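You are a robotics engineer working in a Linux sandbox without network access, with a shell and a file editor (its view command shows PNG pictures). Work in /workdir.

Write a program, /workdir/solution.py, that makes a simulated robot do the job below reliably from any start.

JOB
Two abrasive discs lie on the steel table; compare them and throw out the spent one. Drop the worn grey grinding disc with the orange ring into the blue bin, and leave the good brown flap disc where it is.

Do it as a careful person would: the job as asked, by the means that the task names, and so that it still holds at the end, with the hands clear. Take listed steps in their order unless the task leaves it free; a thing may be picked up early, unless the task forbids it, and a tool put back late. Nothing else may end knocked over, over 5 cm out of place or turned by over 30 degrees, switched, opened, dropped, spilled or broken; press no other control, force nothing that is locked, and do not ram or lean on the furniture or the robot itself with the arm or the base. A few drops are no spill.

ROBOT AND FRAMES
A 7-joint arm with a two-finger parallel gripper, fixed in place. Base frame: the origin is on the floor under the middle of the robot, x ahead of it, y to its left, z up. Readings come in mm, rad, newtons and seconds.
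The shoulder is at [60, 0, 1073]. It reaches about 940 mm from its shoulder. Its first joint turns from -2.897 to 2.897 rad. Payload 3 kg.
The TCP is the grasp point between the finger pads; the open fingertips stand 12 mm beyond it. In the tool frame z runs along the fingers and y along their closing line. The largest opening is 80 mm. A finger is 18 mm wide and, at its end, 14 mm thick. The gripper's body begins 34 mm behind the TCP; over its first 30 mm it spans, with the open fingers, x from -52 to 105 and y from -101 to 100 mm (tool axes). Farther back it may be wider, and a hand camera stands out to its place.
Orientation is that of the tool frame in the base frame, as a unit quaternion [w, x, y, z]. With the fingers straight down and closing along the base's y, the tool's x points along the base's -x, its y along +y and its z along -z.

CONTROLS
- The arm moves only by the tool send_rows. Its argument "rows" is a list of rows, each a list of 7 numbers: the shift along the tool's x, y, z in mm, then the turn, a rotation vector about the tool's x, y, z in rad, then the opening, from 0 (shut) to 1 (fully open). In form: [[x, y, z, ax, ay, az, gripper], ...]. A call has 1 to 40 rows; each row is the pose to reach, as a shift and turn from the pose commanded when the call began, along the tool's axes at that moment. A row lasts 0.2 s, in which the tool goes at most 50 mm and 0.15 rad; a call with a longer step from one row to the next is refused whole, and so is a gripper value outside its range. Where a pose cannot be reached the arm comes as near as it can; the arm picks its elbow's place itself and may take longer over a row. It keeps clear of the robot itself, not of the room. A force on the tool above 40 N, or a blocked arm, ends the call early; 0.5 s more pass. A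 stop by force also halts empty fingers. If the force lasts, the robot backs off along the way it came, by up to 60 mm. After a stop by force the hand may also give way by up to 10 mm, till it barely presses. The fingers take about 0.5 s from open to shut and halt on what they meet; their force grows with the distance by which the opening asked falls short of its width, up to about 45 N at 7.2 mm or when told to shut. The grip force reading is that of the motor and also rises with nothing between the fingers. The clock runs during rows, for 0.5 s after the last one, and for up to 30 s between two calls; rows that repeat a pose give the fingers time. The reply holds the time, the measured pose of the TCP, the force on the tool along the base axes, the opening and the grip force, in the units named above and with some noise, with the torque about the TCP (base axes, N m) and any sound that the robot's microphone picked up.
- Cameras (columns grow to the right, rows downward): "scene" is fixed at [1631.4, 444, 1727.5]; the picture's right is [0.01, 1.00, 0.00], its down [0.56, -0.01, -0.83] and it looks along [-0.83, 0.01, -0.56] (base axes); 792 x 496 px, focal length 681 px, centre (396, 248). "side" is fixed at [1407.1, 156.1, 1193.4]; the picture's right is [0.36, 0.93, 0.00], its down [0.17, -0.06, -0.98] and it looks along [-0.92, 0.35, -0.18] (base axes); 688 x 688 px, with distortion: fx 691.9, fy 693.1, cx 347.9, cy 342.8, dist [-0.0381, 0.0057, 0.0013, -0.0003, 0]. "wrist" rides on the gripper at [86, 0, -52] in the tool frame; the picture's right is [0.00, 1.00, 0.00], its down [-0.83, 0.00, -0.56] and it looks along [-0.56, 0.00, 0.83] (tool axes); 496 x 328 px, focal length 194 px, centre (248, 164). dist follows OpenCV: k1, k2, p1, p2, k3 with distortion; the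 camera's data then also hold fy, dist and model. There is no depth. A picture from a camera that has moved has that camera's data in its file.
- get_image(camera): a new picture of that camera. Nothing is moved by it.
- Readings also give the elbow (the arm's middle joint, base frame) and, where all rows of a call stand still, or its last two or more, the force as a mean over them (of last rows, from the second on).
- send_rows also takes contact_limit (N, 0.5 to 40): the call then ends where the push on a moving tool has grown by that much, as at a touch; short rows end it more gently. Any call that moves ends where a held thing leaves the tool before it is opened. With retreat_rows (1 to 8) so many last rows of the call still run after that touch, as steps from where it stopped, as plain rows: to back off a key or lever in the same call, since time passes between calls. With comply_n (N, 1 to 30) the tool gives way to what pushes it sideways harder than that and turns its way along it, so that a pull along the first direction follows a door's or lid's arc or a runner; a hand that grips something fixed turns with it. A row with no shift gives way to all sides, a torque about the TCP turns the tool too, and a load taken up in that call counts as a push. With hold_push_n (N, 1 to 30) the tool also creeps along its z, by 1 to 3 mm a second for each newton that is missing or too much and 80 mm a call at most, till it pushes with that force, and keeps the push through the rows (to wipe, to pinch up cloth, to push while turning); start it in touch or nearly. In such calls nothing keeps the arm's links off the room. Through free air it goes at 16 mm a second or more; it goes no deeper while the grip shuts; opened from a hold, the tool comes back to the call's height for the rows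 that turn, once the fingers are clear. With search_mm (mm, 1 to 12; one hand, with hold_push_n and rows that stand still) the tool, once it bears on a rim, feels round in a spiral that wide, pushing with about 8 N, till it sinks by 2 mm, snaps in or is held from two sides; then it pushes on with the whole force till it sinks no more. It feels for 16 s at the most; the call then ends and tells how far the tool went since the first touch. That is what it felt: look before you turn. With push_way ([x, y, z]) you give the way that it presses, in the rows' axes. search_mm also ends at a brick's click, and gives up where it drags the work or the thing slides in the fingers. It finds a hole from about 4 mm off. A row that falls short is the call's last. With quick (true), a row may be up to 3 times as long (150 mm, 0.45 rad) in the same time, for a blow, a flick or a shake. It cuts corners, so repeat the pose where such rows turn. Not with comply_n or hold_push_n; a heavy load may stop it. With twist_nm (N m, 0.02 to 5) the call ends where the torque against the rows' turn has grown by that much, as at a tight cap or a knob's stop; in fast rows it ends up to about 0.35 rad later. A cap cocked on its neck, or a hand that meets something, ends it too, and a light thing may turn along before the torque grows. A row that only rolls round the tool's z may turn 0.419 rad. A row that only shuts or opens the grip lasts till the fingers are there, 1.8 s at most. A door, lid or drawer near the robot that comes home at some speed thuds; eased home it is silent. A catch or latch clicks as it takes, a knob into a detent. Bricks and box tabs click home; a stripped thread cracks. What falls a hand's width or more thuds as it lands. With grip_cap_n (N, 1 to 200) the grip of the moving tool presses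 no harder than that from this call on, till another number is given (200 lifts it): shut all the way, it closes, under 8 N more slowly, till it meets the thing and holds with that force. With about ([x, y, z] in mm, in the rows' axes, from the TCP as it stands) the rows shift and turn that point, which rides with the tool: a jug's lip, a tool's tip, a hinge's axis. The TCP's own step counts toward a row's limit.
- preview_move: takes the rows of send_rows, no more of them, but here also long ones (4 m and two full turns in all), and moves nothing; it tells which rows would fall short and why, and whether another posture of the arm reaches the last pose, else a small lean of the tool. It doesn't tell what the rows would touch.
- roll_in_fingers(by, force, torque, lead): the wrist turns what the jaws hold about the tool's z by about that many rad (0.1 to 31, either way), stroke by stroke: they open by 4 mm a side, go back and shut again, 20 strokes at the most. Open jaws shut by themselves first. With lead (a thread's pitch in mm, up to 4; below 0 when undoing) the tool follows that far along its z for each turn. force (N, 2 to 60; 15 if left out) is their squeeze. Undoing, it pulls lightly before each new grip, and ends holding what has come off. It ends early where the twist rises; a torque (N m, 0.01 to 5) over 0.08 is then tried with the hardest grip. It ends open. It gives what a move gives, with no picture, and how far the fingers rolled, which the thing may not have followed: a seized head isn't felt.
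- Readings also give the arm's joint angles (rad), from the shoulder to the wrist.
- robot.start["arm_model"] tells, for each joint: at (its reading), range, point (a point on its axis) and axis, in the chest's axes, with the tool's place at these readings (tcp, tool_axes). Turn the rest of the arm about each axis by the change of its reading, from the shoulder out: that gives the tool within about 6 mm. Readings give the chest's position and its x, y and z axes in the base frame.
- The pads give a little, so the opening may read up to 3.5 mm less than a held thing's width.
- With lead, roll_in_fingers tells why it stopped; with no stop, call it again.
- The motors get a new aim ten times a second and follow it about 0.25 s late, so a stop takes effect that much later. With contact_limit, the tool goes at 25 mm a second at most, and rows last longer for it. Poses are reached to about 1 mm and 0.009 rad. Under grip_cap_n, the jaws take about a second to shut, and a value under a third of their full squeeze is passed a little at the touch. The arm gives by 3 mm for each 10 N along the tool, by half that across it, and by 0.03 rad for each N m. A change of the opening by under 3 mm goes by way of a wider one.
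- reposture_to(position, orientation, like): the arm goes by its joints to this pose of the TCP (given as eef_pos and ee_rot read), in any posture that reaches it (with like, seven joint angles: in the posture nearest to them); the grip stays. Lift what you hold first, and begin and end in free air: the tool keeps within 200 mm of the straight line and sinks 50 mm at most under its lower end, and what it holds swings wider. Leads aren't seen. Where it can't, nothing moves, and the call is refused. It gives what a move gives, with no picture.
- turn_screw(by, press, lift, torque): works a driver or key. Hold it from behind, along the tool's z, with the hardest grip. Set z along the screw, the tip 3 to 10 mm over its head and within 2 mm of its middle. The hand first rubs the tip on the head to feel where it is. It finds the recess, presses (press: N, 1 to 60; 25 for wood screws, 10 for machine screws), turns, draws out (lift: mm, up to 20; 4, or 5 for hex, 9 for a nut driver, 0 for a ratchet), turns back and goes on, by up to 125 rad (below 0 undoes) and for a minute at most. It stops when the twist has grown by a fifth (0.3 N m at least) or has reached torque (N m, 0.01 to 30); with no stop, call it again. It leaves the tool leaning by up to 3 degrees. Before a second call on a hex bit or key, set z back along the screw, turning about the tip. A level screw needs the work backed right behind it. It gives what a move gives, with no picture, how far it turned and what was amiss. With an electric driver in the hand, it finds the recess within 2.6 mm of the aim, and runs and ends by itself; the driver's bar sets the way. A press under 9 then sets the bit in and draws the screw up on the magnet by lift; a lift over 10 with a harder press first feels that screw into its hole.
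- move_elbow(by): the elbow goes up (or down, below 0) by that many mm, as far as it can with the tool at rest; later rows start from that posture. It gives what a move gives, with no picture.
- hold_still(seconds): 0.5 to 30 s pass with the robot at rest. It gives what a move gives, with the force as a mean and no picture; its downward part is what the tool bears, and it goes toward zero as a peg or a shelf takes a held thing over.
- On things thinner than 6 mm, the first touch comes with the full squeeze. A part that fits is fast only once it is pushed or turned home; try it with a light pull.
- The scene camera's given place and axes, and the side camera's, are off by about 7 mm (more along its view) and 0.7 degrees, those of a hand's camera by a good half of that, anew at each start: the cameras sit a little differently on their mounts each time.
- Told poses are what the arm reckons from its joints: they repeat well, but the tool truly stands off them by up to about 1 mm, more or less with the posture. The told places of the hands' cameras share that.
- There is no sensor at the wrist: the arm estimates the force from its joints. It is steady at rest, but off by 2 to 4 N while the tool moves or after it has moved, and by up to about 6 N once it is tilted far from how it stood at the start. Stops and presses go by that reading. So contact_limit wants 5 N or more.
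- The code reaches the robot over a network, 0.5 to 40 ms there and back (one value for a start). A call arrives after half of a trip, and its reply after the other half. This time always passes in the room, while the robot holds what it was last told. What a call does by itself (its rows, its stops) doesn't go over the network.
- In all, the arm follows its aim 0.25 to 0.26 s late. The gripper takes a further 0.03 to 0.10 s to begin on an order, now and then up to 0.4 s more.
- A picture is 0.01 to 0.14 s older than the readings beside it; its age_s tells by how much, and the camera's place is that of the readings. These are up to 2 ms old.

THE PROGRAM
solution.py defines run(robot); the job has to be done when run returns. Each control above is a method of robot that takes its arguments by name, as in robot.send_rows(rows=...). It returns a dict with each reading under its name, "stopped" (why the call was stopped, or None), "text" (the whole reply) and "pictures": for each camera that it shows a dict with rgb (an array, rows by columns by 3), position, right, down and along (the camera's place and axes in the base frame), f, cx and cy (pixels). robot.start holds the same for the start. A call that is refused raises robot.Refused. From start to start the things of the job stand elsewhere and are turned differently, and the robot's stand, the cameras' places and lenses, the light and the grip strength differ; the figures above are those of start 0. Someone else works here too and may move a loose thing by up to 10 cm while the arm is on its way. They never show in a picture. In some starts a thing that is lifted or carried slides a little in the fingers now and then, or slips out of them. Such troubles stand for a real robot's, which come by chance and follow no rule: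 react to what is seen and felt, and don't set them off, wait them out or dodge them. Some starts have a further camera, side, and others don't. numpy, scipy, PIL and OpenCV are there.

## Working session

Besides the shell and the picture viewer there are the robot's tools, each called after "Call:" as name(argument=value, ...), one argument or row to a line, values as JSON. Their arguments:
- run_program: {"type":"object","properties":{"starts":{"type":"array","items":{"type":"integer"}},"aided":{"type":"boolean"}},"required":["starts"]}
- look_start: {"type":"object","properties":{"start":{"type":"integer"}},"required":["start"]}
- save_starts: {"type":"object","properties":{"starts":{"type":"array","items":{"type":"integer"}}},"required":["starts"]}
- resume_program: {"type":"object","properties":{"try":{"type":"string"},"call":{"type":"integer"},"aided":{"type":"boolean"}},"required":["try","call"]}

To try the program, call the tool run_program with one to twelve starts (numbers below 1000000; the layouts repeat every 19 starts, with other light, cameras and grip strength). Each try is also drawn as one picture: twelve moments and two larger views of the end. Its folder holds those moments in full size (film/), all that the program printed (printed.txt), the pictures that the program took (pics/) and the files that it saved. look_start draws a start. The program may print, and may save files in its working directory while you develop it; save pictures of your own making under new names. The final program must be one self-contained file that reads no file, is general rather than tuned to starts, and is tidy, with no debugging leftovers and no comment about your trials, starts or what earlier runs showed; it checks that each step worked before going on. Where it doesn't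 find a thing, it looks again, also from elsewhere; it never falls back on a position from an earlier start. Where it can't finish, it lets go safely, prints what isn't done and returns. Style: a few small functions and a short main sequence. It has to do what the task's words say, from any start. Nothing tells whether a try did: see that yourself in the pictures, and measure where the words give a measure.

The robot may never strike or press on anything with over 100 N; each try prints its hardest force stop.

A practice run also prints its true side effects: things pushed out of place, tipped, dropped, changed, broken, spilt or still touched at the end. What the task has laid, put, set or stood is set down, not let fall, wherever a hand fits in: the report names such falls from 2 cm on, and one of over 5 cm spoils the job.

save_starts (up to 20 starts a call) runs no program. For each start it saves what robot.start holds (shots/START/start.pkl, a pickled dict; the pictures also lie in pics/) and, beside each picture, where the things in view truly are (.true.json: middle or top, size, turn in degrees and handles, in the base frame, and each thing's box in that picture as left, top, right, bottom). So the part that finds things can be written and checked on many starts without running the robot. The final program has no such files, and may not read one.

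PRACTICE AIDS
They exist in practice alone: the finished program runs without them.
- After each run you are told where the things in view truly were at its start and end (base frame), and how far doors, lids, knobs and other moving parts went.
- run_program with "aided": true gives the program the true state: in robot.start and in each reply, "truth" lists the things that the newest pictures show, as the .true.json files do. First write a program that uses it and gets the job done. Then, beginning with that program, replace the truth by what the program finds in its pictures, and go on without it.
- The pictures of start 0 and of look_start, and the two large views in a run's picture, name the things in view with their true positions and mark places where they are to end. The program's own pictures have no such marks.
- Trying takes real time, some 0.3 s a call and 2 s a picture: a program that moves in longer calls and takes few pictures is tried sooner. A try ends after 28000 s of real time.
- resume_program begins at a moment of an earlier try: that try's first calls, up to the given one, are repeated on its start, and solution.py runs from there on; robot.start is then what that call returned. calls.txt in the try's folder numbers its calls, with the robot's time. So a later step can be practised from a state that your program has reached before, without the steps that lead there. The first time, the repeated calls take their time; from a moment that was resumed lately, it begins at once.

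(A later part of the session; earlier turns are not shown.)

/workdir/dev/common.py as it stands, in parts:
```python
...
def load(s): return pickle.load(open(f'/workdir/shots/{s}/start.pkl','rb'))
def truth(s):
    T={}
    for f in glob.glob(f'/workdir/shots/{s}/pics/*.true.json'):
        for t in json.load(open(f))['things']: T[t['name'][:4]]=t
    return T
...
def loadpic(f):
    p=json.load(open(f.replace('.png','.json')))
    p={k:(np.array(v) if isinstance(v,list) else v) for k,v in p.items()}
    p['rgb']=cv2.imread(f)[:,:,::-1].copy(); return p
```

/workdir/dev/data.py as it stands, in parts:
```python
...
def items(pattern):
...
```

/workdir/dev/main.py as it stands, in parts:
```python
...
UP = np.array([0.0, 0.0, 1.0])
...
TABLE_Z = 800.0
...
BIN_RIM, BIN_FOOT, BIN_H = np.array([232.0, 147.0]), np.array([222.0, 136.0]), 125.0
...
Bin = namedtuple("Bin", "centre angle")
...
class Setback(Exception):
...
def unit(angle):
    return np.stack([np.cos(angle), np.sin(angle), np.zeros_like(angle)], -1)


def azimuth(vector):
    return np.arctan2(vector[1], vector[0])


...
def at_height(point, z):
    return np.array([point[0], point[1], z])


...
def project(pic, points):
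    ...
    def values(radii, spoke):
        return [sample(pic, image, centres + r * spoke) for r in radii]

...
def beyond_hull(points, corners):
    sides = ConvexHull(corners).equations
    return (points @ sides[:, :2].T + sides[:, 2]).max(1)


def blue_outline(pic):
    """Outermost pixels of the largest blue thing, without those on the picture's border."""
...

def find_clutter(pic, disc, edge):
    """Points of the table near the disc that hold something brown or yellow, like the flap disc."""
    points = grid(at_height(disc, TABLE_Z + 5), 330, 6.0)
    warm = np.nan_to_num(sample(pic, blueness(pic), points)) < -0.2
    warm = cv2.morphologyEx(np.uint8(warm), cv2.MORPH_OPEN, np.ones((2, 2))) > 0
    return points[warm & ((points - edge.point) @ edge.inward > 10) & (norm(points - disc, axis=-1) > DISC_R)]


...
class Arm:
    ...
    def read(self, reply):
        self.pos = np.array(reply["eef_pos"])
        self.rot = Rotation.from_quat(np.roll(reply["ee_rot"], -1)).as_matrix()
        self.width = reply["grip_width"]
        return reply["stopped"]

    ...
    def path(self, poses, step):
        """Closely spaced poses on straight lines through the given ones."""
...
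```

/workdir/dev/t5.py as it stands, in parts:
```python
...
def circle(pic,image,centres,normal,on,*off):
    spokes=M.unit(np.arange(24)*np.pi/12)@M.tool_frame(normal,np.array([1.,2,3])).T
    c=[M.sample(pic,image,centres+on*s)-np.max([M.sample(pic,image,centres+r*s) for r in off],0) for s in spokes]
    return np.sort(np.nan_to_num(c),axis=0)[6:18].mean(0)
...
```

```bash
cd /workdir; cat dev/common.py dev/data.py dev/wrap.py dev/mk.sh; ls runs | tail -30
```

```text
import pickle,json,glob,numpy as np,cv2
def load(s): return pickle.load(open(f'/workdir/shots/{s}/start.pkl','rb'))
def truth(s):
    T={}
    for f in glob.glob(f'/workdir/shots/{s}/pics/*.true.json'):
        for t in json.load(open(f))['things']: T[t['name'][:4]]=t
    return T
def project(p,P):
    d=np.asarray(P,float)-p['position']
    z=d@p['along']; x=d@p['right']/z; y=d@p['down']/z
    if 'dist' in p:
        k1,k2,p1,p2,k3=p['dist']; r2=x*x+y*y; g=1+k1*r2+k2*r2**2+k3*r2**3
        x,y=x*g+2*p1*x*y+p2*(r2+2*x*x), y*g+p1*(r2+2*y*y)+2*p2*x*y
    return np.stack([p['cx']+p['f']*x,p['cy']+p.get('fy',p['f'])*y],-1),z
def ortho(p,z,x0,x1,y0,y1,res):
    X,Y=np.meshgrid(np.arange(x0,x1,res),np.arange(y1,y0,-res))
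    uv,d=project(p,np.stack([X,Y,0*X+z],-1)); uv[d<0]=-10
    return cv2.remap(p['rgb'],uv[...,0].astype('f4'),uv[...,1].astype('f4'),cv2.INTER_LINEAR)
def loadpic(f):
    p=json.load(open(f.replace('.png','.json')))
    p={k:(np.array(v) if isinstance(v,list) else v) for k,v in p.items()}
    p['rgb']=cv2.imread(f)[:,:,::-1].copy(); return p
import glob,re,ast,numpy as np,sys
sys.path.insert(0,'/workdir/dev')
from common import loadpic
def items(pattern):
    for d in sorted(glob.glob('/workdir/runs/'+pattern)):
        pics=[p for p in sorted(glob.glob(d+'/pics/*.png')) if '/000_' not in p]
        k=-1;T={};held=False;phase='pre'
        try: L=open(d+'/log.txt').read().split('\n')
        except Exception: continue
        for l in L:
            if 'set_grip<pinch' in l or 'set_grip<pick' in l: phase='held'
            if 'set_grip<release' in l: phase='released'
            if 'left the tool' in l or 'FORCED' in l: phase='slipped'
            if ' get_image ' in l:
                k+=1
                tr=ast.literal_eval(l[l.index('['):]); vis=set()
                for t in tr:
                    if t[0]!='plyw': T[t[0]]=(np.array(t[1]),t[2],t[3]); vis.add(t[0])
                yield dict(path=pics[k],T=dict(T),vis=vis,phase=phase,who=l.split()[4],run=d.split('/')[-1])


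# ======== DEV WRAPPER
import sys as _sys, time as _time
np.set_printoptions(precision=1,suppress=True,linewidth=200)
_LOG=open('log.txt','w')
FORCE=__FORCE__
def _log(*a):
    _LOG.write(' '.join(map(str,a))+'\n');_LOG.flush()
class _Spy:
    def __init__(s,r):
        s._r=r; s.start=r.start; s.Refused=r.Refused; s._n=0; s._w=80; s._rows=0
        s._rng=np.random.default_rng(int(r.start['pictures']['wrist']['rgb'].sum()))
        s._left=FORCE[2] if FORCE else 0
        s._arm()
    def _arm(s):
        s._rows=0; s._at=int(s._rng.integers(*FORCE[:2])) if s._left else None; s._left-=bool(s._left)
    def __getattr__(s,n):
        f=getattr(s._r,n)
        def g(**kw):
            who='<'.join(_sys._getframe(i).f_code.co_name for i in (1,2,3,4))
            if n=='send_rows' and s._at is not None and 3<s._w<19 and kw['rows'][0][6]==0:
                k=s._at-s._rows; s._rows+=len(kw['rows'])
                if k<len(kw['rows']):
                    rows=[list(x) for x in kw['rows'][:k+2]]
                    for x in rows[k:]: x[6]=0.25
                    r=f(**{**kw,'rows':rows}); _log('FORCED',s._at,who,'p',r['eef_pos'],'tip',round(np.degrees(np.arcsin(min(1,-Rotation.from_quat(np.roll(r['ee_rot'],-1)).as_matrix()[2,2]))))); s._arm()
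                    kw=dict(rows=[[0,0,0,0,0,0,0.25]]*3+[[0]*7]*2)
            r=f(**kw); s._n+=1
            if 'eef_pos' in r:
                s._w=r['grip_width']
                _log(s._n,n,who,'t',r['time_s'],'p',r['eef_pos'],'F',r['force'],'w',r['grip_width'],'q',[round(x,2) for x in r['joint angles']],'STOP '+r['stopped'][:70] if r['stopped'] else '')
                extra=[l for l in r['text'].split('\n') if l.split(':')[0] not in ('time_s','eef_pos','ee_rot','force','moment','grip_width','finger_force','joint angles','elbow','chest position','chest axes','mean force') and not l.startswith(('joints allow','stopped in'))]
                if extra: _log('      TEXT',extra)
            else:
                _log(s._n,n,kw,who,[(t['name'][:4],t['centre'],t['yaw'],t['tilt']) for t in r.get('truth') or [] if t['name'][:4] in ('worn','offc','plyw','four')])
            return r
        return g
def _trace(name):
    f=globals()[name]
    def g(*a,**k):
        t=_time.process_time();r=f(*a,**k)
        if not (name=='best_rim' and _sys._getframe(1).f_code.co_name!='find_disc' and r[1]<0.3) and not(name=='best_circle' and a[1] is dark_grey):
            _log('      ',name,'%.1fs'%(_time.process_time()-t),str(r if name!='find_clutter' else len(r)).replace('\n','').replace('array','').replace('np.float64','').replace('np.float32',''))
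        return r
    globals()[name]=g
for _n in ('best_circle','best_rim','find_fallen','find_edge','find_bin','find_clutter','plan_route','plan_press','check_camera','drop_pose','lowest_height','disc_in_bin'):
    if _n in globals(): _trace(_n)
_run=run
def run(robot): _run(_Spy(robot))
#!/bin/bash
# usage: mk.sh [FORCE range]
cd /workdir; (cat dev/main.py; sed "s/__FORCE__/${1:-None}/" dev/wrap.py) > solution.py; python3 -m pyflakes dev/main.py 2>/dev/null; python3 -c "import ast;ast.parse(open('solution.py').read())"
013_start2
013_start3
013_start4
013_start5
013_start6
013_start8
014_start11
014_start12
014_start14
014_start15
014_start16
014_start17
014_start3
014_start5
014_start6
014_start7
014_start8
014_start9
015_start101
015_start1010
015_start1111
015_start1212
015_start202
015_start303
015_start404
015_start505
015_start606
015_start707
015_start808
015_start909
```

```bash
cd /workdir; cat > dev/t20.py <<'E'
import sys; sys.path.insert(0,'dev')
from common import loadpic
import main as M
from main import *
def dbg(pic):
    outline = blue_outline(pic)
    if len(outline)<60: return None
    u, v = ((outline.min(0) + outline.max(0)) / 2 - (pic["cx"], pic["cy"])) / pic["f"]
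    ray = pic["along"] + u * pic["right"] + v * pic["down"]
    depth = (TABLE_Z + BIN_H / 2 - pic["position"][2]) / ray[2]
    guess = at_height(pic["position"] + depth * ray, TABLE_Z)
    signs = np.array([[1, 1], [1, -1], [-1, -1], [-1, 1]]) / 2
    def cs(p):
        axes = unit(np.array([p[2], p[2] + np.pi / 2]))
        corners = np.vstack([signs * BIN_RIM @ axes + BIN_H * UP, signs * BIN_FOOT @ axes])
        return project(pic, guess + at_height(p, 0) + corners)
    def misfit(p):
        return beyond_hull(outline, cs(p)) * depth / pic["f"]
    fits = (least_squares(misfit, [0, 0, angle], loss="soft_l1", f_scale=1.5, x_scale=[1, 1, 0.01],
                          bounds=([-150, -150, -9], [150, 150, 9])) for angle in np.arange(6) * np.pi / 6)
    fit = min(fits, key=lambda f: f.cost)
    sv=np.linalg.svd(fit.jac * [1, 1, 0.01], compute_uv=False)
    print(len(outline),'med',np.median(abs(fit.fun)).round(2),'mean',fit.fun.mean().round(2),'sv',sv.round(2),guess+at_height(fit.x,0),fit.x[2]%np.pi,'depth',depth)
    im=cv2.resize(pic['rgb'][:,:,::-1].copy(),None,fx=2,fy=2)
    for p in outline: cv2.circle(im,(int(2*p[0]),int(2*p[1])),1,(0,0,255),-1)
    c=cs(fit.x)*2
    for a,b in [(0,1),(1,2),(2,3),(3,0),(4,5),(5,6),(6,7),(7,4),(0,4),(1,5),(2,6),(3,7)]:
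        cv2.line(im,tuple(int(v) for v in c[a]),tuple(int(v) for v in c[b]),(0,255,0),1)
    return im
ims=[dbg(loadpic(f'runs/015_start303/pics/{n}_wrist.png')) for n in ('002','012','042','062')]
cv2.imwrite('dev/o.png',np.vstack([np.hstack(ims[:2]),np.hstack(ims[2:])]))
E
python3 dev/t20.py
```

```text
339 med 4.49 mean 4.93 sv [6.87 4.78 3.28] [611.52359308 504.92900896 800.        ] 2.544908612610888 depth 459.4810683442282
297 med 4.13 mean -0.75 sv [9.79 3.89 2.57] [608.80889876 513.29352308 800.        ] 2.836991608580866 depth 261.7104499587469
433 med 4.87 mean 5.76 sv [12.08 10.03  7.16] [606.78309708 496.76500467 800.        ] 2.5478656050016686 depth 273.4570997138426
382 med 3.9 mean 5.3 sv [6.13 3.65 2.93] [613.68771281 504.90776548 800.        ] 2.513463692754707 depth 423.4016798733169
```

View /workdir/dev/o.png

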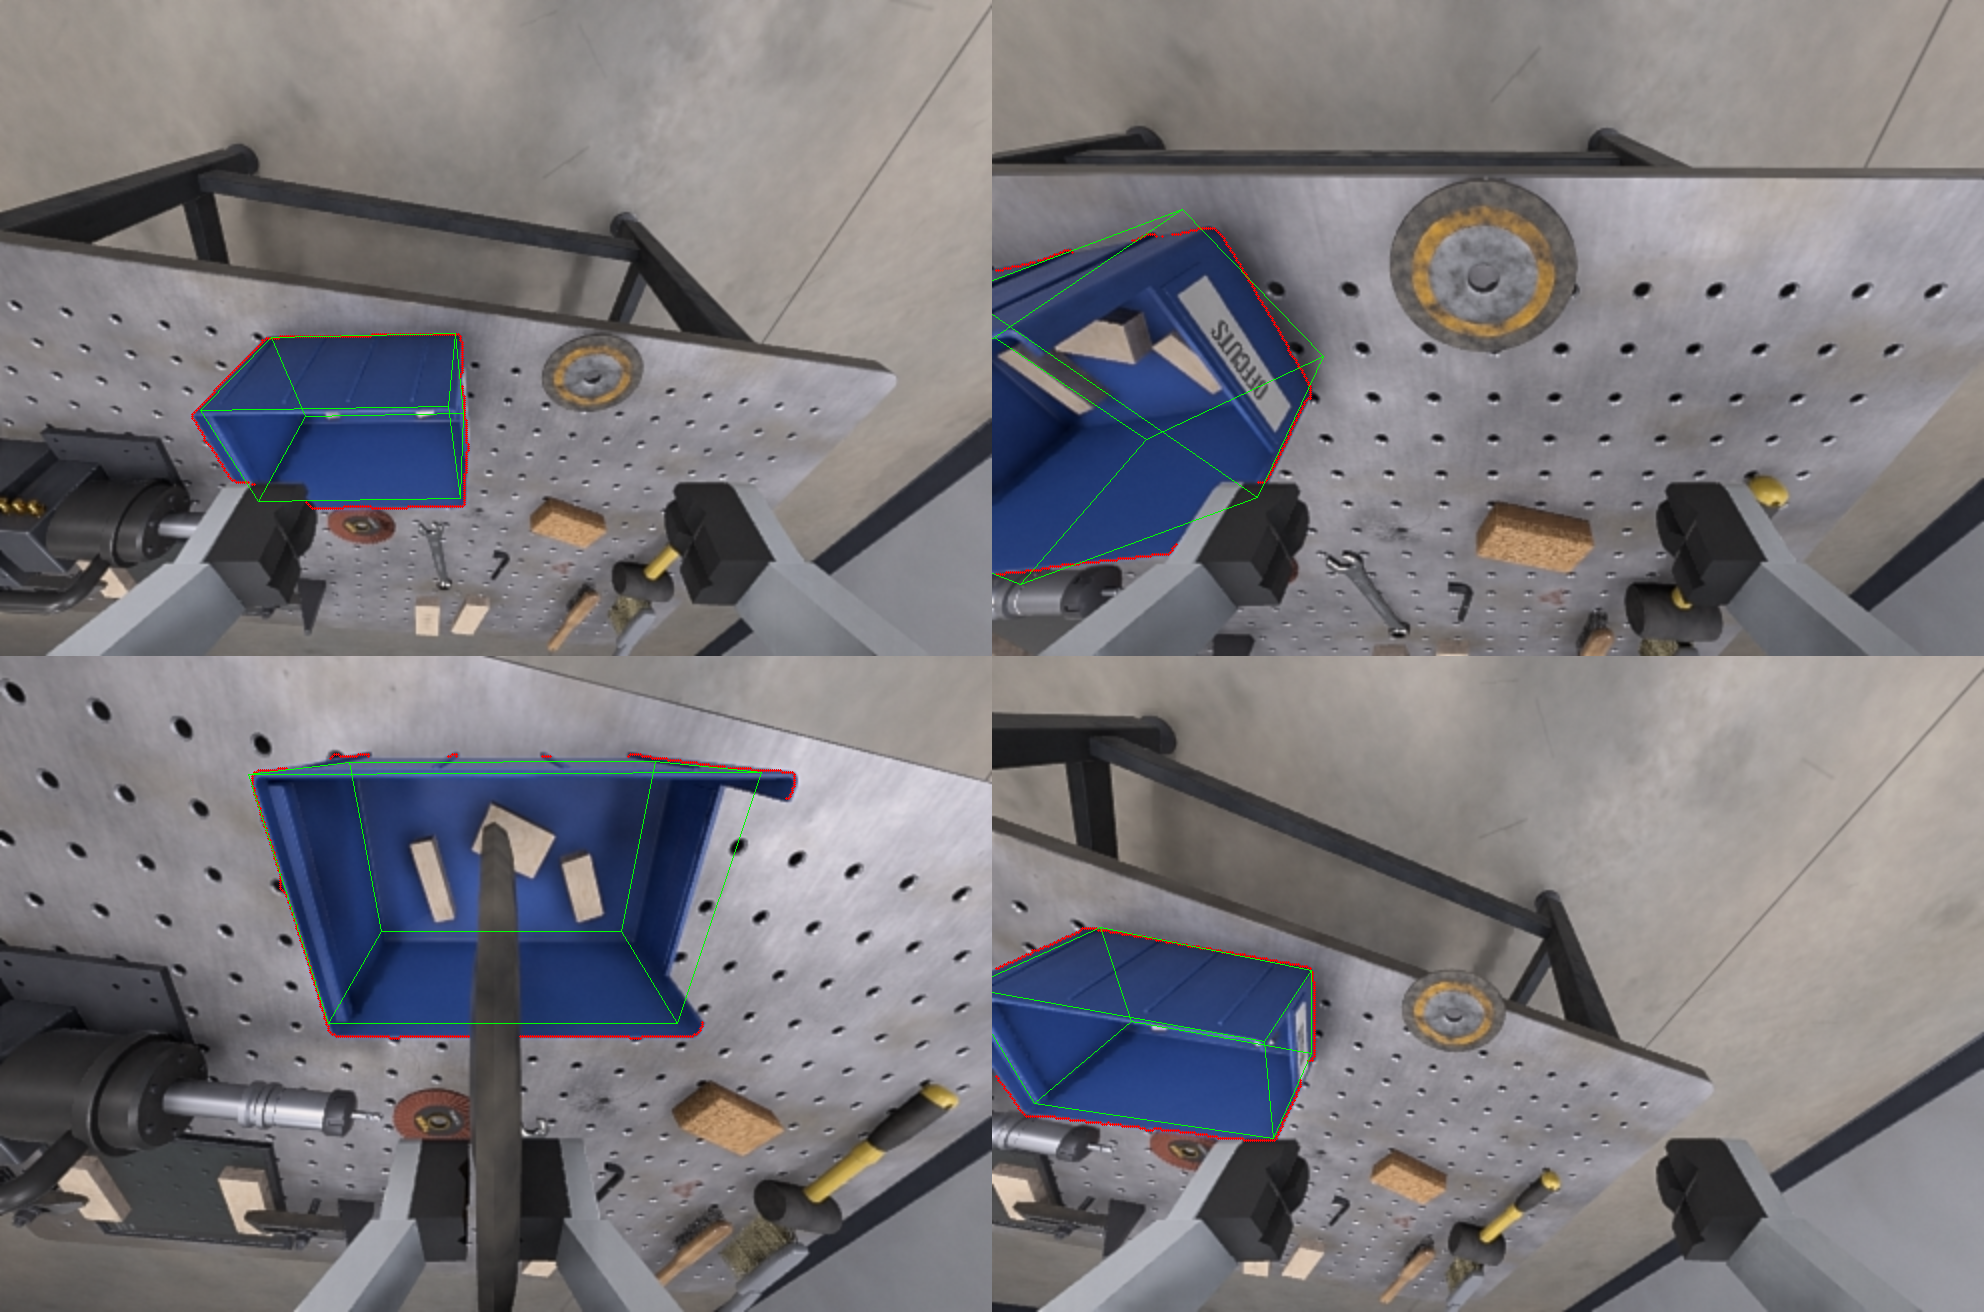

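```bash
cd /workdir; ls shots; python3 - <<'E'
import sys,glob,json; sys.path.insert(0,'dev')
from common import *
for s in sorted(int(x.split('/')[-1]) for x in glob.glob('shots/*')):
    T=truth(s)
    b=[t for k,t in T.items() if 'bin' in t['name']]
    print(s,[(t['name'],t.get('size'),t.get('centre')) for t in b],[t['size'] for k,t in T.items() if k=='worn'])
E
cat runs/015_start303/printed.txt | head -60
```

```text
0
1
10
11
12
13
14
15
16
17
18
2
3
4
5
6
7
8
9
0 [('offcut bin', [150.0, 235.0, 125.0], [788.0, 335.0, 862.0])] [[122.0, 124.0, 10.0]]
1 [('offcut bin', [150.0, 235.0, 125.0], [678.0, 329.0, 862.0])] [[122.0, 124.0, 10.0]]
2 [('offcut bin', [150.0, 235.0, 125.0], [708.0, 468.0, 862.0])] [[122.0, 124.0, 10.0]]
3 [('offcut bin', [150.0, 235.0, 125.0], [618.0, 373.0, 862.0])] [[122.0, 124.0, 10.0]]
4 [('offcut bin', [150.0, 235.0, 125.0], [491.0, 600.0, 862.0])] [[122.0, 124.0, 10.0]]
5 [('offcut bin', [150.0, 235.0, 125.0], [670.0, 419.0, 862.0])] [[122.0, 124.0, 10.0]]
6 [('offcut bin', [150.0, 235.0, 125.0], [622.0, 418.0, 862.0])] [[122.0, 124.0, 10.0]]
7 [('offcut bin', [150.0, 235.0, 125.0], [607.0, 430.0, 862.0])] [[122.0, 124.0, 10.0]]
8 [('offcut bin', [150.0, 235.0, 125.0], [577.0, 475.0, 862.0])] [[122.0, 124.0, 10.0]]
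9 [('offcut bin', [150.0, 235.0, 125.0], [675.0, 336.0, 862.0])] [[122.0, 124.0, 10.0]]
10 [('offcut bin', [150.0, 235.0, 125.0], [728.0, 376.0, 862.0])] [[122.0, 124.0, 10.0]]
11 [('offcut bin', [150.0, 235.0, 125.0], [736.0, 463.0, 862.0])] [[122.0, 124.0, 10.0]]
12 [('offcut bin', [150.0, 235.0, 125.0], [654.0, 234.0, 862.0])] [[122.0, 124.0, 10.0]]
13 [('offcut bin', [150.0, 235.0, 125.0], [707.0, 376.0, 862.0])] [[122.0, 124.0, 10.0]]
14 [('offcut bin', [150.0, 235.0, 125.0], [581.0, 489.0, 862.0])] [[122.0, 124.0, 10.0]]
15 [('offcut bin', [150.0, 235.0, 125.0], [682.0, 529.0, 862.0])] [[122.0, 124.0, 10.0]]
16 [('offcut bin', [150.0, 235.0, 125.0], [715.0, 448.0, 862.0])] [[122.0, 124.0, 10.0]]
17 [('offcut bin', [150.0, 235.0, 125.0], [655.0, 410.0, 862.0])] [[122.0, 124.0, 10.0]]
18 [('offcut bin', [150.0, 235.0, 125.0], [601.0, 506.0, 862.0])] [[122.0, 124.0, 10.0]]
Looking again: the bin is not in sight.
Not done, the worn disc was not seen in the bin: the bin is not in sight.
```

Call:
save_starts(
  starts=[303,101,202,404,505,606,707,808],
)

```text
shots/303: start.pkl, pics/000_scene.true.json, pics/000_wrist.true.json, pics/000_side.true.json
shots/101: start.pkl, pics/000_scene.true.json, pics/000_wrist.true.json, pics/000_side.true.json
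shots/202: start.pkl, pics/000_scene.true.json, pics/000_wrist.true.json, pics/000_side.true.json
shots/404: start.pkl, pics/000_scene.true.json, pics/000_wrist.true.json, pics/000_side.true.json
shots/505: start.pkl, pics/000_scene.true.json, pics/000_wrist.true.json, pics/000_side.true.json
shots/606: start.pkl, pics/000_scene.true.json, pics/000_wrist.true.json, pics/000_side.true.json
shots/707: start.pkl, pics/000_scene.true.json, pics/000_wrist.true.json, pics/000_side.true.json
shots/808: start.pkl, pics/000_scene.true.json, pics/000_wrist.true.json, pics/000_side.true.json
```

```bash
cd /workdir; python3 - <<'E'
import sys,glob,json; sys.path.insert(0,'dev')
from common import *
for s in (18,303,101,202,404,505,606,707,808):
    T=truth(s)
    b=[t for k,t in T.items() if 'bin' in t['name']]
    print(s,[(t['name'],t.get('size'),t.get('centre'),t.get('yaw')) for t in b],[t['size'] for k,t in T.items() if k=='worn'], json.load(open(f'shots/{s}/pics/000_wrist.json'))['f'])
E
cat runs/015_start303/pics/042_wrist.json; ls -d runs/*start18; grep -n "find_bin" runs/0*_start18/log.txt | head -30
```

```text
18 [('offcut bin', [150.0, 235.0, 125.0], [601.0, 506.0, 862.0], -124.0)] [[122.0, 124.0, 10.0]] 193.8
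303 [('offcut bin', [150.0, 235.0, 125.0], [601.0, 506.0, 862.0], -124.0)] [[122.0, 124.0, 10.0]] 193.8
101 [('offcut bin', [150.0, 235.0, 125.0], [622.0, 418.0, 862.0], 154.0)] [[122.0, 124.0, 10.0]] 193.8
202 [('offcut bin', [150.0, 235.0, 125.0], [654.0, 234.0, 862.0], 55.0)] [[122.0, 124.0, 10.0]] 193.8
404 [('offcut bin', [150.0, 235.0, 125.0], [670.0, 419.0, 862.0], 117.0)] [[122.0, 124.0, 10.0]] 193.8
505 [('offcut bin', [150.0, 235.0, 125.0], [736.0, 463.0, 862.0], 87.0)] [[122.0, 124.0, 10.0]] 193.8
606 [('offcut bin', [150.0, 235.0, 125.0], [655.0, 410.0, 862.0], 73.0)] [[122.0, 124.0, 10.0]] 193.8
707 [('offcut bin', [150.0, 235.0, 125.0], [491.0, 600.0, 862.0], -124.0)] [[122.0, 124.0, 10.0]] 193.8
808 [('offcut bin', [150.0, 235.0, 125.0], [728.0, 376.0, 862.0], 47.0)] [[122.0, 124.0, 10.0]] 193.8
{"position": [556.6, 417.8, 1123.5], "right": [-0.8264, 0.563, -0.0051], "down": [0.4628, 0.6845, 0.5633], "along": [0.3206, 0.4632, -0.8262], "f": 193.8, "cx": 248.0, "cy": 164.0, "age_s": 0.081}runs/008_start18
3:       find_bin 0.1s Bin(centre=([612. , 501.2, 800. ]), angle=(2.5424206659782658))
10:       find_bin 0.1s Bin(centre=([611. , 499.2, 800. ]), angle=(2.5703574960097595))
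19:       find_bin 0.1s Bin(centre=([606.1, 505.2, 800. ]), angle=(-0.511640553848918))
38:       find_bin 0.1s Bin(centre=([606.8, 506. , 800. ]), angle=(-0.4990009843590161))
59:       find_bin 0.1s Bin(centre=([603. , 502.9, 800. ]), angle=(2.5599215895274128))
63:       find_bin 0.1s Bin(centre=([597.2, 501.7, 800. ]), angle=(-0.5827718877072906))
73:       find_bin 0.1s Bin(centre=([602.4, 502.5, 800. ]), angle=(2.5599226147706964))
```

```bash
cd /workdir; cat > dev/t21.py <<'E'
import sys,glob,pickle; sys.path.insert(0,'dev')
from common import loadpic,truth
from main import *
from multiprocessing import Pool
def fitbin(pic,free,RIM=BIN_RIM,FOOT=BIN_FOOT,prior=1.0):
    outline = blue_outline(pic)
    if len(outline)<60: return None
    u, v = ((outline.min(0) + outline.max(0)) / 2 - (pic["cx"], pic["cy"])) / pic["f"]
    ray = pic["along"] + u * pic["right"] + v * pic["down"]
    if ray[2]>-0.1: return None
    depth = (TABLE_Z + BIN_H / 2 - pic["position"][2]) / ray[2]
    guess = at_height(pic["position"] + depth * ray, TABLE_Z)
    signs = np.array([[1, 1], [1, -1], [-1, -1], [-1, 1]]) / 2
    def misfit(p):
        axes = unit(np.array([p[2], p[2] + np.pi / 2]))
        corners = np.vstack([signs * RIM @ axes + BIN_H * UP, signs * FOOT @ axes])
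        r=beyond_hull(outline, project(pic, guess + at_height(p, 0) + corners-free*p[3]*pic['along'])) * depth / pic["f"]
        return np.append(r,p[3]*prior)
    fits = (least_squares(misfit, [0, 0, angle,0], loss="soft_l1", f_scale=1.5, x_scale=[1, 1, 0.01,1],
                          bounds=([-150, -150, -9,-20], [150, 150, 9,20])) for angle in np.arange(6) * np.pi / 6)
    fit = min(fits, key=lambda f: f.cost)
    sv=np.linalg.svd(fit.jac[:,:3] * [1, 1, 0.01], compute_uv=False)[-1]
    sv4=np.linalg.svd(fit.jac * [1, 1, 0.01,1], compute_uv=False)[-1]
    return (*(guess+at_height(fit.x,0))[:2],fit.x[2],fit.x[3],np.median(abs(fit.fun)),sv,sv4,len(outline),depth)
def job(f):
    s=int(f.split('start')[1].split('/')[0])
    b=[t for t in truth(s%19).values() if 'bin' in t['name']][0]
    pic=loadpic(f)
    return f,b['centre'][:2],np.radians(b['yaw']+90),fitbin(pic,0),fitbin(pic,1),fitbin(pic,1,np.array([235.,150]),np.array([224.,138]))
if __name__=='__main__':
    fs=sorted(f for p in ('008','009','011','015') for f in glob.glob(f'runs/{p}_*/pics/*_wrist.png'))
    print(len(fs))
    import os; print(os.cpu_count())
    with Pool() as P: R=P.map(job,fs,chunksize=4)
    pickle.dump(R,open('dev/binfits.pkl','wb'))
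E
OMP_NUM_THREADS=1 OPENBLAS_NUM_THREADS=1 timeout 560 python3 dev/t21.py
```

```text
476
2
```

```bash
cd /workdir; cat > dev/t22.py <<'E'
import pickle,numpy as np,collections
R=pickle.load(open('dev/binfits.pkl','rb'))
np.set_printoptions(precision=1,suppress=True,linewidth=200)
for k,name in ((3,'old'),(4,'free'),(5,'free235')):
    rows=[]
    for r in R:
        f=r[k]
        if f is None: continue
        e=np.hypot(f[0]-r[1][0],f[1]-r[1][1]); a=np.degrees(abs((f[2]-r[2]+np.pi/2)%np.pi-np.pi/2))
        rows.append((e,a,*f[3:],r[0]))
    A=np.array([x[:-1] for x in rows])
    for thr in (2.5,3.5,5):
        ok=(A[:,3]<thr)&(A[:,4]>1)
        print(name,thr,'n',len(A),'ok',ok.sum(),'err pct',np.percentile(A[ok,0],[50,90,99,100]),'ang',np.percentile(A[ok,1],[50,90,99,100]),'med',np.percentile(A[ok,3],[50,90,99]))
    if k==4 or k==5:
        by=collections.defaultdict(list)
        for x in rows:
            if x[3]<3.5 and x[4]>1 and x[6]>250: by[x[-1].split('/')[1]].append(x[2])
        print({k:round(float(np.median(v))) for k,v in by.items()})
    for x in rows:
        if x[3]<5 and x[4]>1 and (x[0]>22 or x[1]>10): print('   ',np.array(x[:-1]),x[-1])
E
python3 dev/t22.py
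```

```text
old 2.5 n 348 ok 312 err pct [ 5.7 11.4 49.5 72.9] ang [ 0.4  1.5 78.3 90. ] med [1.  1.7 2.4]
old 3.5 n 348 ok 314 err pct [ 5.8 11.5 48.8 72.9] ang [ 0.4  1.5 76.6 90. ] med [1.  1.7 2.5]
old 5 n 348 ok 325 err pct [ 5.9 12.1 44.8 72.9] ang [ 0.4  1.5 70.3 90. ] med [1.1 1.9 4.6]
    [ 72.9  90.    0.    0.3   1.6   1.  109.  272.7] runs/008_start13/pics/018_wrist.png
    [ 62.1  89.3   0.    1.    3.4   1.  263.  264.9] runs/008_start5/pics/007_wrist.png
    [ 72.4  89.7   0.    0.3   1.5   1.  109.  271.9] runs/009_start13/pics/021_wrist.png
    [ 10.7  16.5   0.    4.1   2.6   1.  297.  261.7] runs/015_start303/pics/012_wrist.png
    [ 12.5  13.7   0.    3.8   3.1   1.  268.  265.1] runs/015_start303/pics/024_wrist.png
    [ 53.4  87.3   0.    1.2   1.2   1.  171.  289.5] runs/015_start808/pics/056_wrist.png
free 2.5 n 348 ok 328 err pct [ 5.7 10.9 55.8 72.5] ang [ 0.5  1.3 74.2 89.9] med [0.7 1.1 1.6]
free 3.5 n 348 ok 329 err pct [ 5.7 11.  55.7 72.5] ang [ 0.5  1.3 73.8 89.9] med [0.7 1.1 1.6]
free 5 n 348 ok 329 err pct [ 5.7 11.  55.7 72.5] ang [ 0.5  1.3 73.8 89.9] med [0.7 1.1 1.6]
{'008_start10': -5, '008_start13': -4, '008_start14': 1, '008_start17': 7, '008_start18': 12, '008_start3': -7, '008_start35': 4, '008_start5': 1, '008_start54': 1, '008_start7': 0, '008_start8': 4, '008_start9': 1, '009_start0': -2, '009_start1': -2, '009_start10': -5, '009_start11': -4, '009_start13': -4, '009_start14': -1, '009_start15': -8, '009_start16': -8, '009_start17': 8, '009_start4': 3, '011_start14': -3, '015_start101': 4, '015_start1010': 3, '015_start1111': -1, '015_start1212': -2, '015_start202': 0, '015_start303': 18, '015_start404': 0, '015_start505': 2, '015_start606': -9, '015_start707': 4, '015_start808': 6, '015_start909': -2}
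    [ 72.5  89.5  -0.    0.4   1.6   0.6 114.  272.5] runs/008_start13/pics/007_wrist.png
    [ 27.7   3.4 -20.    3.3   2.    0.9 291.  279.3] runs/008_start35/pics/021_wrist.png
    [ 57.5  89.7  20.    0.9   3.7   0.3 263.  264.9] runs/008_start5/pics/007_wrist.png
    [ 65.6  89.9  20.    0.8   2.5   0.3 156.  383.8] runs/009_start10/pics/004_wrist.png
    [ 51.2  42.1   0.1   1.6   1.1   0.6 115.  272.9] runs/009_start13/pics/009_wrist.png
    [ 62.   86.    7.9   0.9   1.2   0.7 169.  288.7] runs/015_start808/pics/068_wrist.png
free235 2.5 n 348 ok 329 err pct [ 5.9  9.9 60.4 64.9] ang [ 0.5  1.4 89.  89.9] med [0.7 1.2 1.7]
free235 3.5 n 348 ok 329 err pct [ 5.9  9.9 60.4 64.9] ang [ 0.5  1.4 89.  89.9] med [0.7 1.2 1.7]
free235 5 n 348 ok 330 err pct [ 6.  10.1 60.4 64.9] ang [ 0.5  1.4 89.  89.9] med [0.7 1.2 1.8]
{'008_start10': -8, '008_start13': -8, '008_start14': -6, '008_start17': 4, '008_start18': 8, '008_start3': -12, '008_start35': 0, '008_start5': -3, '008_start54': -2, '008_start7': -5, '008_start8': 0, '008_start9': -2, '009_start0': -6, '009_start1': -6, '009_start10': -8, '009_start11': -8, '009_start13': -8, '009_start14': -5, '009_start15': -14, '009_start16': -12, '009_start17': 4, '009_start4': 0, '011_start14': -7, '015_start101': 0, '015_start1010': -1, '015_start1111': -5, '015_start1212': -6, '015_start202': -4, '015_start303': 14, '015_start404': -3, '015_start505': -1, '015_start606': -13, '015_start707': 0, '015_start808': 2, '015_start909': -5}
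    [ 28.7   3.9 -20.    3.6   1.9   0.8 291.  279.3] runs/008_start35/pics/021_wrist.png
    [ 57.3  89.8  20.    0.8   3.7   0.4 263.  264.9] runs/008_start5/pics/007_wrist.png
    [ 64.9  89.9  20.    0.8   2.5   0.2 156.  383.8] runs/009_start10/pics/004_wrist.png
    [ 50.2  42.1   0.1   1.6   1.1   0.6 115.  272.9] runs/009_start13/pics/009_wrist.png
    [ 61.6  89.    0.    0.6   2.2   0.7 142.  287.4] runs/015_start202/pics/002_wrist.png
    [ 64.1  89.5  20.    1.9   1.9   1.  281.  288.9] runs/015_start505/pics/019_wrist.png
    [ 64.   89.    0.    0.5   1.5   0.8 111.  259.8] runs/015_start808/pics/046_wrist.png
```

```bash
cd /workdir; cp dev/main.py dev/main_v3.py; python3 - <<'E'
s=open('dev/main.py').read()
old=s[s.index("    def misfit(p):\n"):s.index("def find_clutter")]
new='''    def misfit(p):
        """For the bin's x, y and angle, and the camera's offset along its view."""
        axes = unit(np.array([p[2], p[2] + np.pi / 2]))
        corners = np.vstack([signs * BIN_RIM @ axes + BIN_H * UP, signs * BIN_FOOT @ axes])
        pixels = project(pic, guess + at_height(p, 0) + corners - p[3] * pic["along"])
        return np.append(beyond_hull(outline, pixels) * depth / pic["f"], p[3])

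    scale, limits = np.array([1, 1, 0.01, 1]), np.array([150, 150, 9, 25])
    fits = [least_squares(misfit, [0, 0, angle, 0], loss="soft_l1", f_scale=1.5, x_scale=scale, bounds=(-limits, limits))
            for angle in np.arange(6) * np.pi / 6]
    fit = min(fits, key=lambda f: f.cost)
    pinned_down = np.linalg.svd((fit.jac * scale)[:, :3], compute_uv=False)[-1] > 1
    ambiguous = any(f.cost < 1.5 * fit.cost + 20 and abs(np.sin(f.x[2] - fit.x[2])) > 0.3 for f in fits)
    if np.median(abs(fit.fun)) > 3 or ambiguous or not pinned_down:
        return None
    return Bin(guess + at_height(fit.x, 0), fit.x[2])


'''
s=s.replace(old,new)
open('dev/main.py','w').write(s)
E
cat > dev/t23.py <<'E'
import sys,glob,pickle,time; sys.path.insert(0,'dev')
from common import loadpic,truth
from main import *
import main_v3
from multiprocessing import Pool
def job(f):
    s=int(f.split('start')[1].split('/')[0]) if 'runs' in f else int(f.split('/')[1])
    b=[t for t in truth(s%19).values() if 'bin' in t['name']][0]
    pic=loadpic(f); out=[]
    for fb in (main_v3.find_bin,find_bin):
        t=time.process_time(); r=fb(pic); t=time.process_time()-t
        out.append((np.nan,np.nan,t) if r is None else (norm(r.centre[:2]-b['centre'][:2]),np.degrees(abs((r.angle-np.radians(b['yaw']+90)+np.pi/2)%np.pi-np.pi/2)),t))
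    return f,out
if __name__=='__main__':
    fs=sorted(f for p in ('008','009','011','012','013','014','015') for f in glob.glob(f'runs/{p}_*/pics/*_wrist.png'))+glob.glob('shots/*/pics/*_s*.png')
    print(len(fs))
    with Pool() as P: R=P.map(job,fs,chunksize=4)
    pickle.dump(R,open('dev/binfits2.pkl','wb'))
    np.set_printoptions(precision=1,suppress=True,linewidth=200)
    for cam in ('wrist','scene','side'):
        A=np.array([r[1] for r in R if cam in r[0]])
        for k in (0,1):
            ok=np.isfinite(A[:,k,0]); print(cam,k,len(A),ok.sum(),np.percentile(A[ok,k,0],[50,90,99,100]),np.percentile(A[ok,k,1],[50,90,99,100]),A[:,k,2].max())
    for f,o in R:
        if o[1][0]>22 and 'wrist' in f or o[1][1]>8 or (np.isnan(o[1][0]) and o[0][0]<20): print(f,np.array(o).ravel())
E
OMP_NUM_THREADS=1 OPENBLAS_NUM_THREADS=1 timeout 570 python3 dev/t23.py
```

```text
1114
wrist 0 1060 711 [ 5.8 10.9 60.7 72.9] [ 0.5  1.5 88.6 90. ] 0.2692481229999997
wrist 1 1060 702 [ 5.7 11.3 19.1 70.7] [ 0.5  1.1  3.7 89.9] 0.539203796
scene 0 27 27 [10.8 17.8 23.1 24.1] [0.5 0.8 1.3 1.4] 0.08111452100000349
scene 1 27 27 [ 9.8 21.  27.2 27.6] [0.5 0.7 1.3 1.5] 0.10732177100000229
side 0 27 27 [ 8.3 14.1 33.5 35.9] [0.4 0.9 4.8 6.2] 0.27094304399999203
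side 1 27 27 [ 9.7 17.2 40.8 41.5] [0.3 0.7 2.7 3.4] 0.4098580690000091
runs/008_start5/pics/018_wrist.png [6.4 1.7 0.1 nan nan 0.1]
runs/008_start8/pics/007_wrist.png [15.2  1.3  0.1  nan  nan  0.1]
runs/008_start8/pics/018_wrist.png [15.1  1.5  0.1  nan  nan  0.1]
runs/009_start10/pics/004_wrist.png [ 7.7  0.7  0.1 65.9 89.9  0.1]
runs/009_start13/pics/021_wrist.png [72.4 89.7  0.1 51.1 41.1  0.2]
runs/013_start0/pics/044_wrist.png [10.7  0.6  0.1  nan  nan  0.1]
runs/013_start2/pics/043_wrist.png [3.  0.1 0.1 nan nan 0.1]
runs/013_start2/pics/086_wrist.png [4.  0.1 0.1 nan nan 0.1]
runs/013_start2/pics/129_wrist.png [3.3 0.2 0.1 nan nan 0.3]
runs/013_start5/pics/018_wrist.png [6.6 1.7 0.1 nan nan 0.1]
runs/013_start8/pics/007_wrist.png [15.4  1.5  0.1  nan  nan  0.1]
runs/014_start14/pics/043_wrist.png [0.7 1.6 0.1 nan nan 0.2]
runs/014_start14/pics/092_wrist.png [0.8 1.5 0.1 nan nan 0.1]
runs/014_start15/pics/149_wrist.png [5.1 1.7 0.1 nan nan 0.1]
runs/014_start3/pics/065_wrist.png [10.8  1.1  0.1 70.5 88.4  0.3]
runs/014_start3/pics/100_wrist.png [10.9  1.2  0.1 70.7 88.4  0.1]
runs/014_start3/pics/154_wrist.png [10.   1.1  0.1 69.  86.9  0.1]
runs/014_start5/pics/019_wrist.png [7.  1.7 0.1 nan nan 0.1]
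runs/014_start5/pics/203_wrist.png [7.  0.  0.1 nan nan 0.1]
runs/014_start8/pics/019_wrist.png [15.2  1.7  0.1  nan  nan  0.1]
runs/015_start1212/pics/097_wrist.png [12.   0.4  0.   nan  nan  0.1]
runs/015_start1212/pics/108_wrist.png [12.3  0.4  0.   nan  nan  0.1]
runs/015_start202/pics/002_wrist.png [ 4.3  0.1  0.1 61.3 89.   0.1]
runs/015_start404/pics/009_wrist.png [4.  1.2 0.1 nan nan 0.1]
runs/015_start808/pics/046_wrist.png [6.3 1.  0.1 nan nan 0.1]
runs/015_start808/pics/068_wrist.png [ 4.   0.1  0.1 53.2 41.5  0.1]
```

```bash
cd /workdir; python3 - <<'E'
s=open('dev/main.py').read()
old=s[s.index("    scale, limits = np.array([1, 1, 0.01, 1])"):s.index("    fit = min(fits, key=lambda f: f.cost)\n    pinned")]
new='''    scale, limits = np.array([1, 1, 0.01, 1]), np.array([150, 150, 9, 25])
    out_of_view = unit(azimuth(ray - pic["along"]))[:2]
    fits = [least_squares(misfit, [*shift * out_of_view, angle, 0], loss="soft_l1", f_scale=1.5, x_scale=scale,
                          bounds=(-limits, limits)) for angle in np.arange(6) * np.pi / 6 for shift in (0, 80)]
'''
s=s.replace(old,new)
open('dev/main.py','w').write(s)
E
OMP_NUM_THREADS=1 OPENBLAS_NUM_THREADS=1 timeout 570 python3 dev/t23.py
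```

```text
1114
wrist 0 1060 711 [ 5.8 10.9 60.7 72.9] [ 0.5  1.5 88.6 90. ] 0.2902732830000003
wrist 1 1060 695 [ 5.6 10.9 15.2 19.1] [0.5 1.1 2.4 3.7] 0.7605604220000002
scene 0 27 27 [10.8 17.8 23.1 24.1] [0.5 0.8 1.3 1.4] 0.08538702200000614
scene 1 27 27 [ 9.8 21.  27.2 27.6] [0.5 0.7 1.3 1.5] 0.19235373499999753
side 0 27 27 [ 8.3 14.1 33.5 35.9] [0.4 0.9 4.8 6.2] 0.24961407700000393
side 1 27 27 [ 9.7 17.2 40.8 41.5] [0.3 0.7 2.7 3.4] 0.5084002450000042
runs/008_start13/pics/007_wrist.png [11.9  0.5  0.1  nan  nan  0.4]
runs/008_start5/pics/018_wrist.png [6.4 1.7 0.1 nan nan 0.2]
runs/008_start8/pics/007_wrist.png [15.2  1.3  0.1  nan  nan  0.2]
runs/008_start8/pics/018_wrist.png [15.1  1.5  0.1  nan  nan  0.2]
runs/009_start13/pics/009_wrist.png [11.2  0.4  0.2  nan  nan  0.2]
runs/009_start14/pics/042_wrist.png [0.5 1.5 0.1 nan nan 0.2]
runs/013_start0/pics/044_wrist.png [10.7  0.6  0.1  nan  nan  0.2]
runs/013_start1/pics/059_wrist.png [3.7 0.2 0.1 nan nan 0.2]
runs/013_start2/pics/043_wrist.png [3.  0.1 0.1 nan nan 0.2]
runs/013_start2/pics/086_wrist.png [4.  0.1 0.1 nan nan 0.2]
runs/013_start2/pics/129_wrist.png [3.3 0.2 0.1 nan nan 0.3]
runs/013_start5/pics/018_wrist.png [6.6 1.7 0.1 nan nan 0.2]
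runs/013_start8/pics/007_wrist.png [15.4  1.5  0.1  nan  nan  0.2]
runs/014_start14/pics/043_wrist.png [0.7 1.6 0.1 nan nan 0.3]
runs/014_start14/pics/092_wrist.png [0.8 1.5 0.1 nan nan 0.2]
runs/014_start15/pics/145_wrist.png [4.3 0.1 0.1 nan nan 0.3]
runs/014_start15/pics/149_wrist.png [5.1 1.7 0.1 nan nan 0.2]
runs/014_start5/pics/019_wrist.png [7.  1.7 0.1 nan nan 0.2]
runs/014_start5/pics/177_wrist.png [4.  0.7 0.1 nan nan 0.2]
runs/014_start7/pics/044_wrist.png [4.5 0.8 0.1 nan nan 0.2]
runs/014_start8/pics/019_wrist.png [15.2  1.7  0.1  nan  nan  0.2]
runs/015_start1212/pics/097_wrist.png [12.   0.4  0.   nan  nan  0.1]
runs/015_start1212/pics/108_wrist.png [12.3  0.4  0.   nan  nan  0.2]
runs/015_start404/pics/009_wrist.png [4.  1.2 0.1 nan nan 0.2]
runs/015_start808/pics/046_wrist.png [6.3 1.  0.1 nan nan 0.2]
```

```bash
cd /workdir; python3 - <<'E'
import pickle,numpy as np,glob,collections
R=dict(pickle.load(open('dev/binfits2.pkl','rb')))
C=collections.defaultdict(lambda:[0,0,0])
for d in sorted(x for p in ('011','012','013','014','015') for x in glob.glob(f'runs/{p}_*')):
    pics=[p for p in sorted(glob.glob(d+'/pics/*.png')) if '/000_' not in p]
    who=[l.split()[4] for l in open(d+'/log.txt') if ' get_image ' in l]
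    if len(pics)!=len(who): print('mismatch',d,len(pics),len(who)); continue
    for p,w in zip(pics,who):
        if p in R:
            k=w.split('<')[1]; C[k][0]+=1; C[k][1]+=np.isfinite(R[p][0][0]); C[k][2]+=np.isfinite(R[p][1][0])
            if k in('view_bin','drop_into_bin') and np.isnan(R[p][1][0]): print(p,k,R[p])
            if '303' in p: print('   ',p,k,np.round(R[p][1],1))
for k,v in C.items(): print(k,v)
E
```

```text
Traceback (most recent call last):
  File "<stdin>", line 6, in <module>
FileNotFoundError: [Errno 2] No such file or directory: 'runs/011_start14/log.txt'
```

```bash
cd /workdir; python3 - <<'E'
import pickle,numpy as np,glob,collections
R=dict(pickle.load(open('dev/binfits2.pkl','rb')))
C=collections.defaultdict(lambda:[0,0,0])
for d in sorted(x for p in ('012','013','014','015') for x in glob.glob(f'runs/{p}_*')):
    pics=[p for p in sorted(glob.glob(d+'/pics/*.png')) if '/000_' not in p]
    try: who=[l.split()[4] for l in open(d+'/log.txt') if ' get_image ' in l]
    except Exception: continue
    if len(pics)!=len(who): print('mismatch',d,len(pics),len(who)); continue
    for p,w in zip(pics,who):
        if p in R:
            k=w.split('<')[1]; C[k][0]+=1; C[k][1]+=int(np.isfinite(R[p][0][0])); C[k][2]+=int(np.isfinite(R[p][1][0]))
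            if k in('view_bin','drop_into_bin') and np.isnan(R[p][1][0]): print(p,k,R[p])
            if '303' in p: print('   ',p,k,np.round(R[p][1],1))
for k,v in C.items(): print(k,v)
E
```

```text
    runs/015_start303/pics/002_wrist.png picture [5.6 0.1 0.1]
    runs/015_start303/pics/005_wrist.png picture [6.4 0.3 0.1]
    runs/015_start303/pics/007_wrist.png picture [3.3 0.9 0.2]
    runs/015_start303/pics/010_wrist.png picture [4.9 0.2 0.2]
    runs/015_start303/pics/012_wrist.png picture [2.4 0.  0.2]
    runs/015_start303/pics/018_wrist.png picture [nan nan 0.7]
    runs/015_start303/pics/024_wrist.png picture [2.1 0.4 0.2]
    runs/015_start303/pics/027_wrist.png picture [nan nan  0.]
    runs/015_start303/pics/031_wrist.png picture [nan nan  0.]
    runs/015_start303/pics/042_wrist.png picture [4.3 0.4 0.5]
    runs/015_start303/pics/045_wrist.png picture [4.  0.5 0.2]
    runs/015_start303/pics/048_wrist.png picture [3.7 0.5 0.2]
    runs/015_start303/pics/051_wrist.png picture [3.7 0.5 0.2]
    runs/015_start303/pics/062_wrist.png picture [3.6 0.1 0.2]
    runs/015_start303/pics/065_wrist.png picture [4.4 0.4 0.3]
    runs/015_start303/pics/068_wrist.png picture [3.8 0.5 0.2]
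    runs/015_start303/pics/071_wrist.png picture [3.8 0.5 0.2]
    runs/015_start303/pics/074_wrist.png picture [4.2 0.4 0.2]
picture [735, 481, 472]
```

```bash
cd /workdir; python3 - <<'E'
import pickle,numpy as np,glob,collections
R=dict(pickle.load(open('dev/binfits2.pkl','rb')))
C=collections.defaultdict(lambda:[0,0,0])
for d in sorted(x for p in ('012','013','014','015') for x in glob.glob(f'runs/{p}_*')):
    pics=[p for p in sorted(glob.glob(d+'/pics/*.png')) if '/000_' not in p]
    try: who=[[w for w in l.split() if w.startswith('picture<')][0] for l in open(d+'/log.txt') if ' get_image ' in l]
    except Exception: continue
    if len(pics)!=len(who): print('mismatch',d,len(pics),len(who)); continue
    for p,w in zip(pics,who):
        if p in R:
            k=w.split('<')[1]; C[k][0]+=1; C[k][1]+=int(np.isfinite(R[p][0][0])); C[k][2]+=int(np.isfinite(R[p][1][0]))
            if k in('view_bin','drop_into_bin') and np.isnan(R[p][1][0]): print(p,k,R[p])
for k,v in C.items(): print(k,v)
E
grep -m3 get_image runs/015_start303/log.txt; dev/mk.sh
```

```text
2 get_image {'camera': 'wrist'} g<picture<look_at<overview []
4 get_image {'camera': 'wrist'} g<picture<look_at<overview []
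6 get_image {'camera': 'wrist'} g<picture<look_at<overview []
```

```bash
cd /workdir; python3 - <<'E'
import pickle,numpy as np,glob,collections
R=dict(pickle.load(open('dev/binfits2.pkl','rb')))
C=collections.defaultdict(lambda:[0,0,0])
for d in sorted(x for p in ('012','013','014','015') for x in glob.glob(f'runs/{p}_*')):
    pics=[p for p in sorted(glob.glob(d+'/pics/*.png')) if '/000_' not in p]
    try: who=[[w for w in l.split() if 'picture<' in w][0] for l in open(d+'/log.txt') if ' get_image ' in l]
    except Exception: continue
    if len(pics)!=len(who): print('mismatch',d,len(pics),len(who)); continue
    for p,w in zip(pics,who):
        if p in R:
            k=w.split('picture<')[1].split('<')[0]; C[k][0]+=1; C[k][1]+=int(np.isfinite(R[p][0][0])); C[k][2]+=int(np.isfinite(R[p][1][0]))
            if k in('view_bin','drop_into_bin') and np.isnan(R[p][1][0]): print(p,k,R[p])
for k,v in C.items(): print(k,v)
E
```

```text
look_at [304, 276, 266]
slide_to_edge [129, 103, 96]
drag [66, 0, 0]
check_camera [63, 0, 0]
pinch [63, 0, 0]
view_bin [95, 87, 95]
drop_into_bin [15, 15, 15]
```

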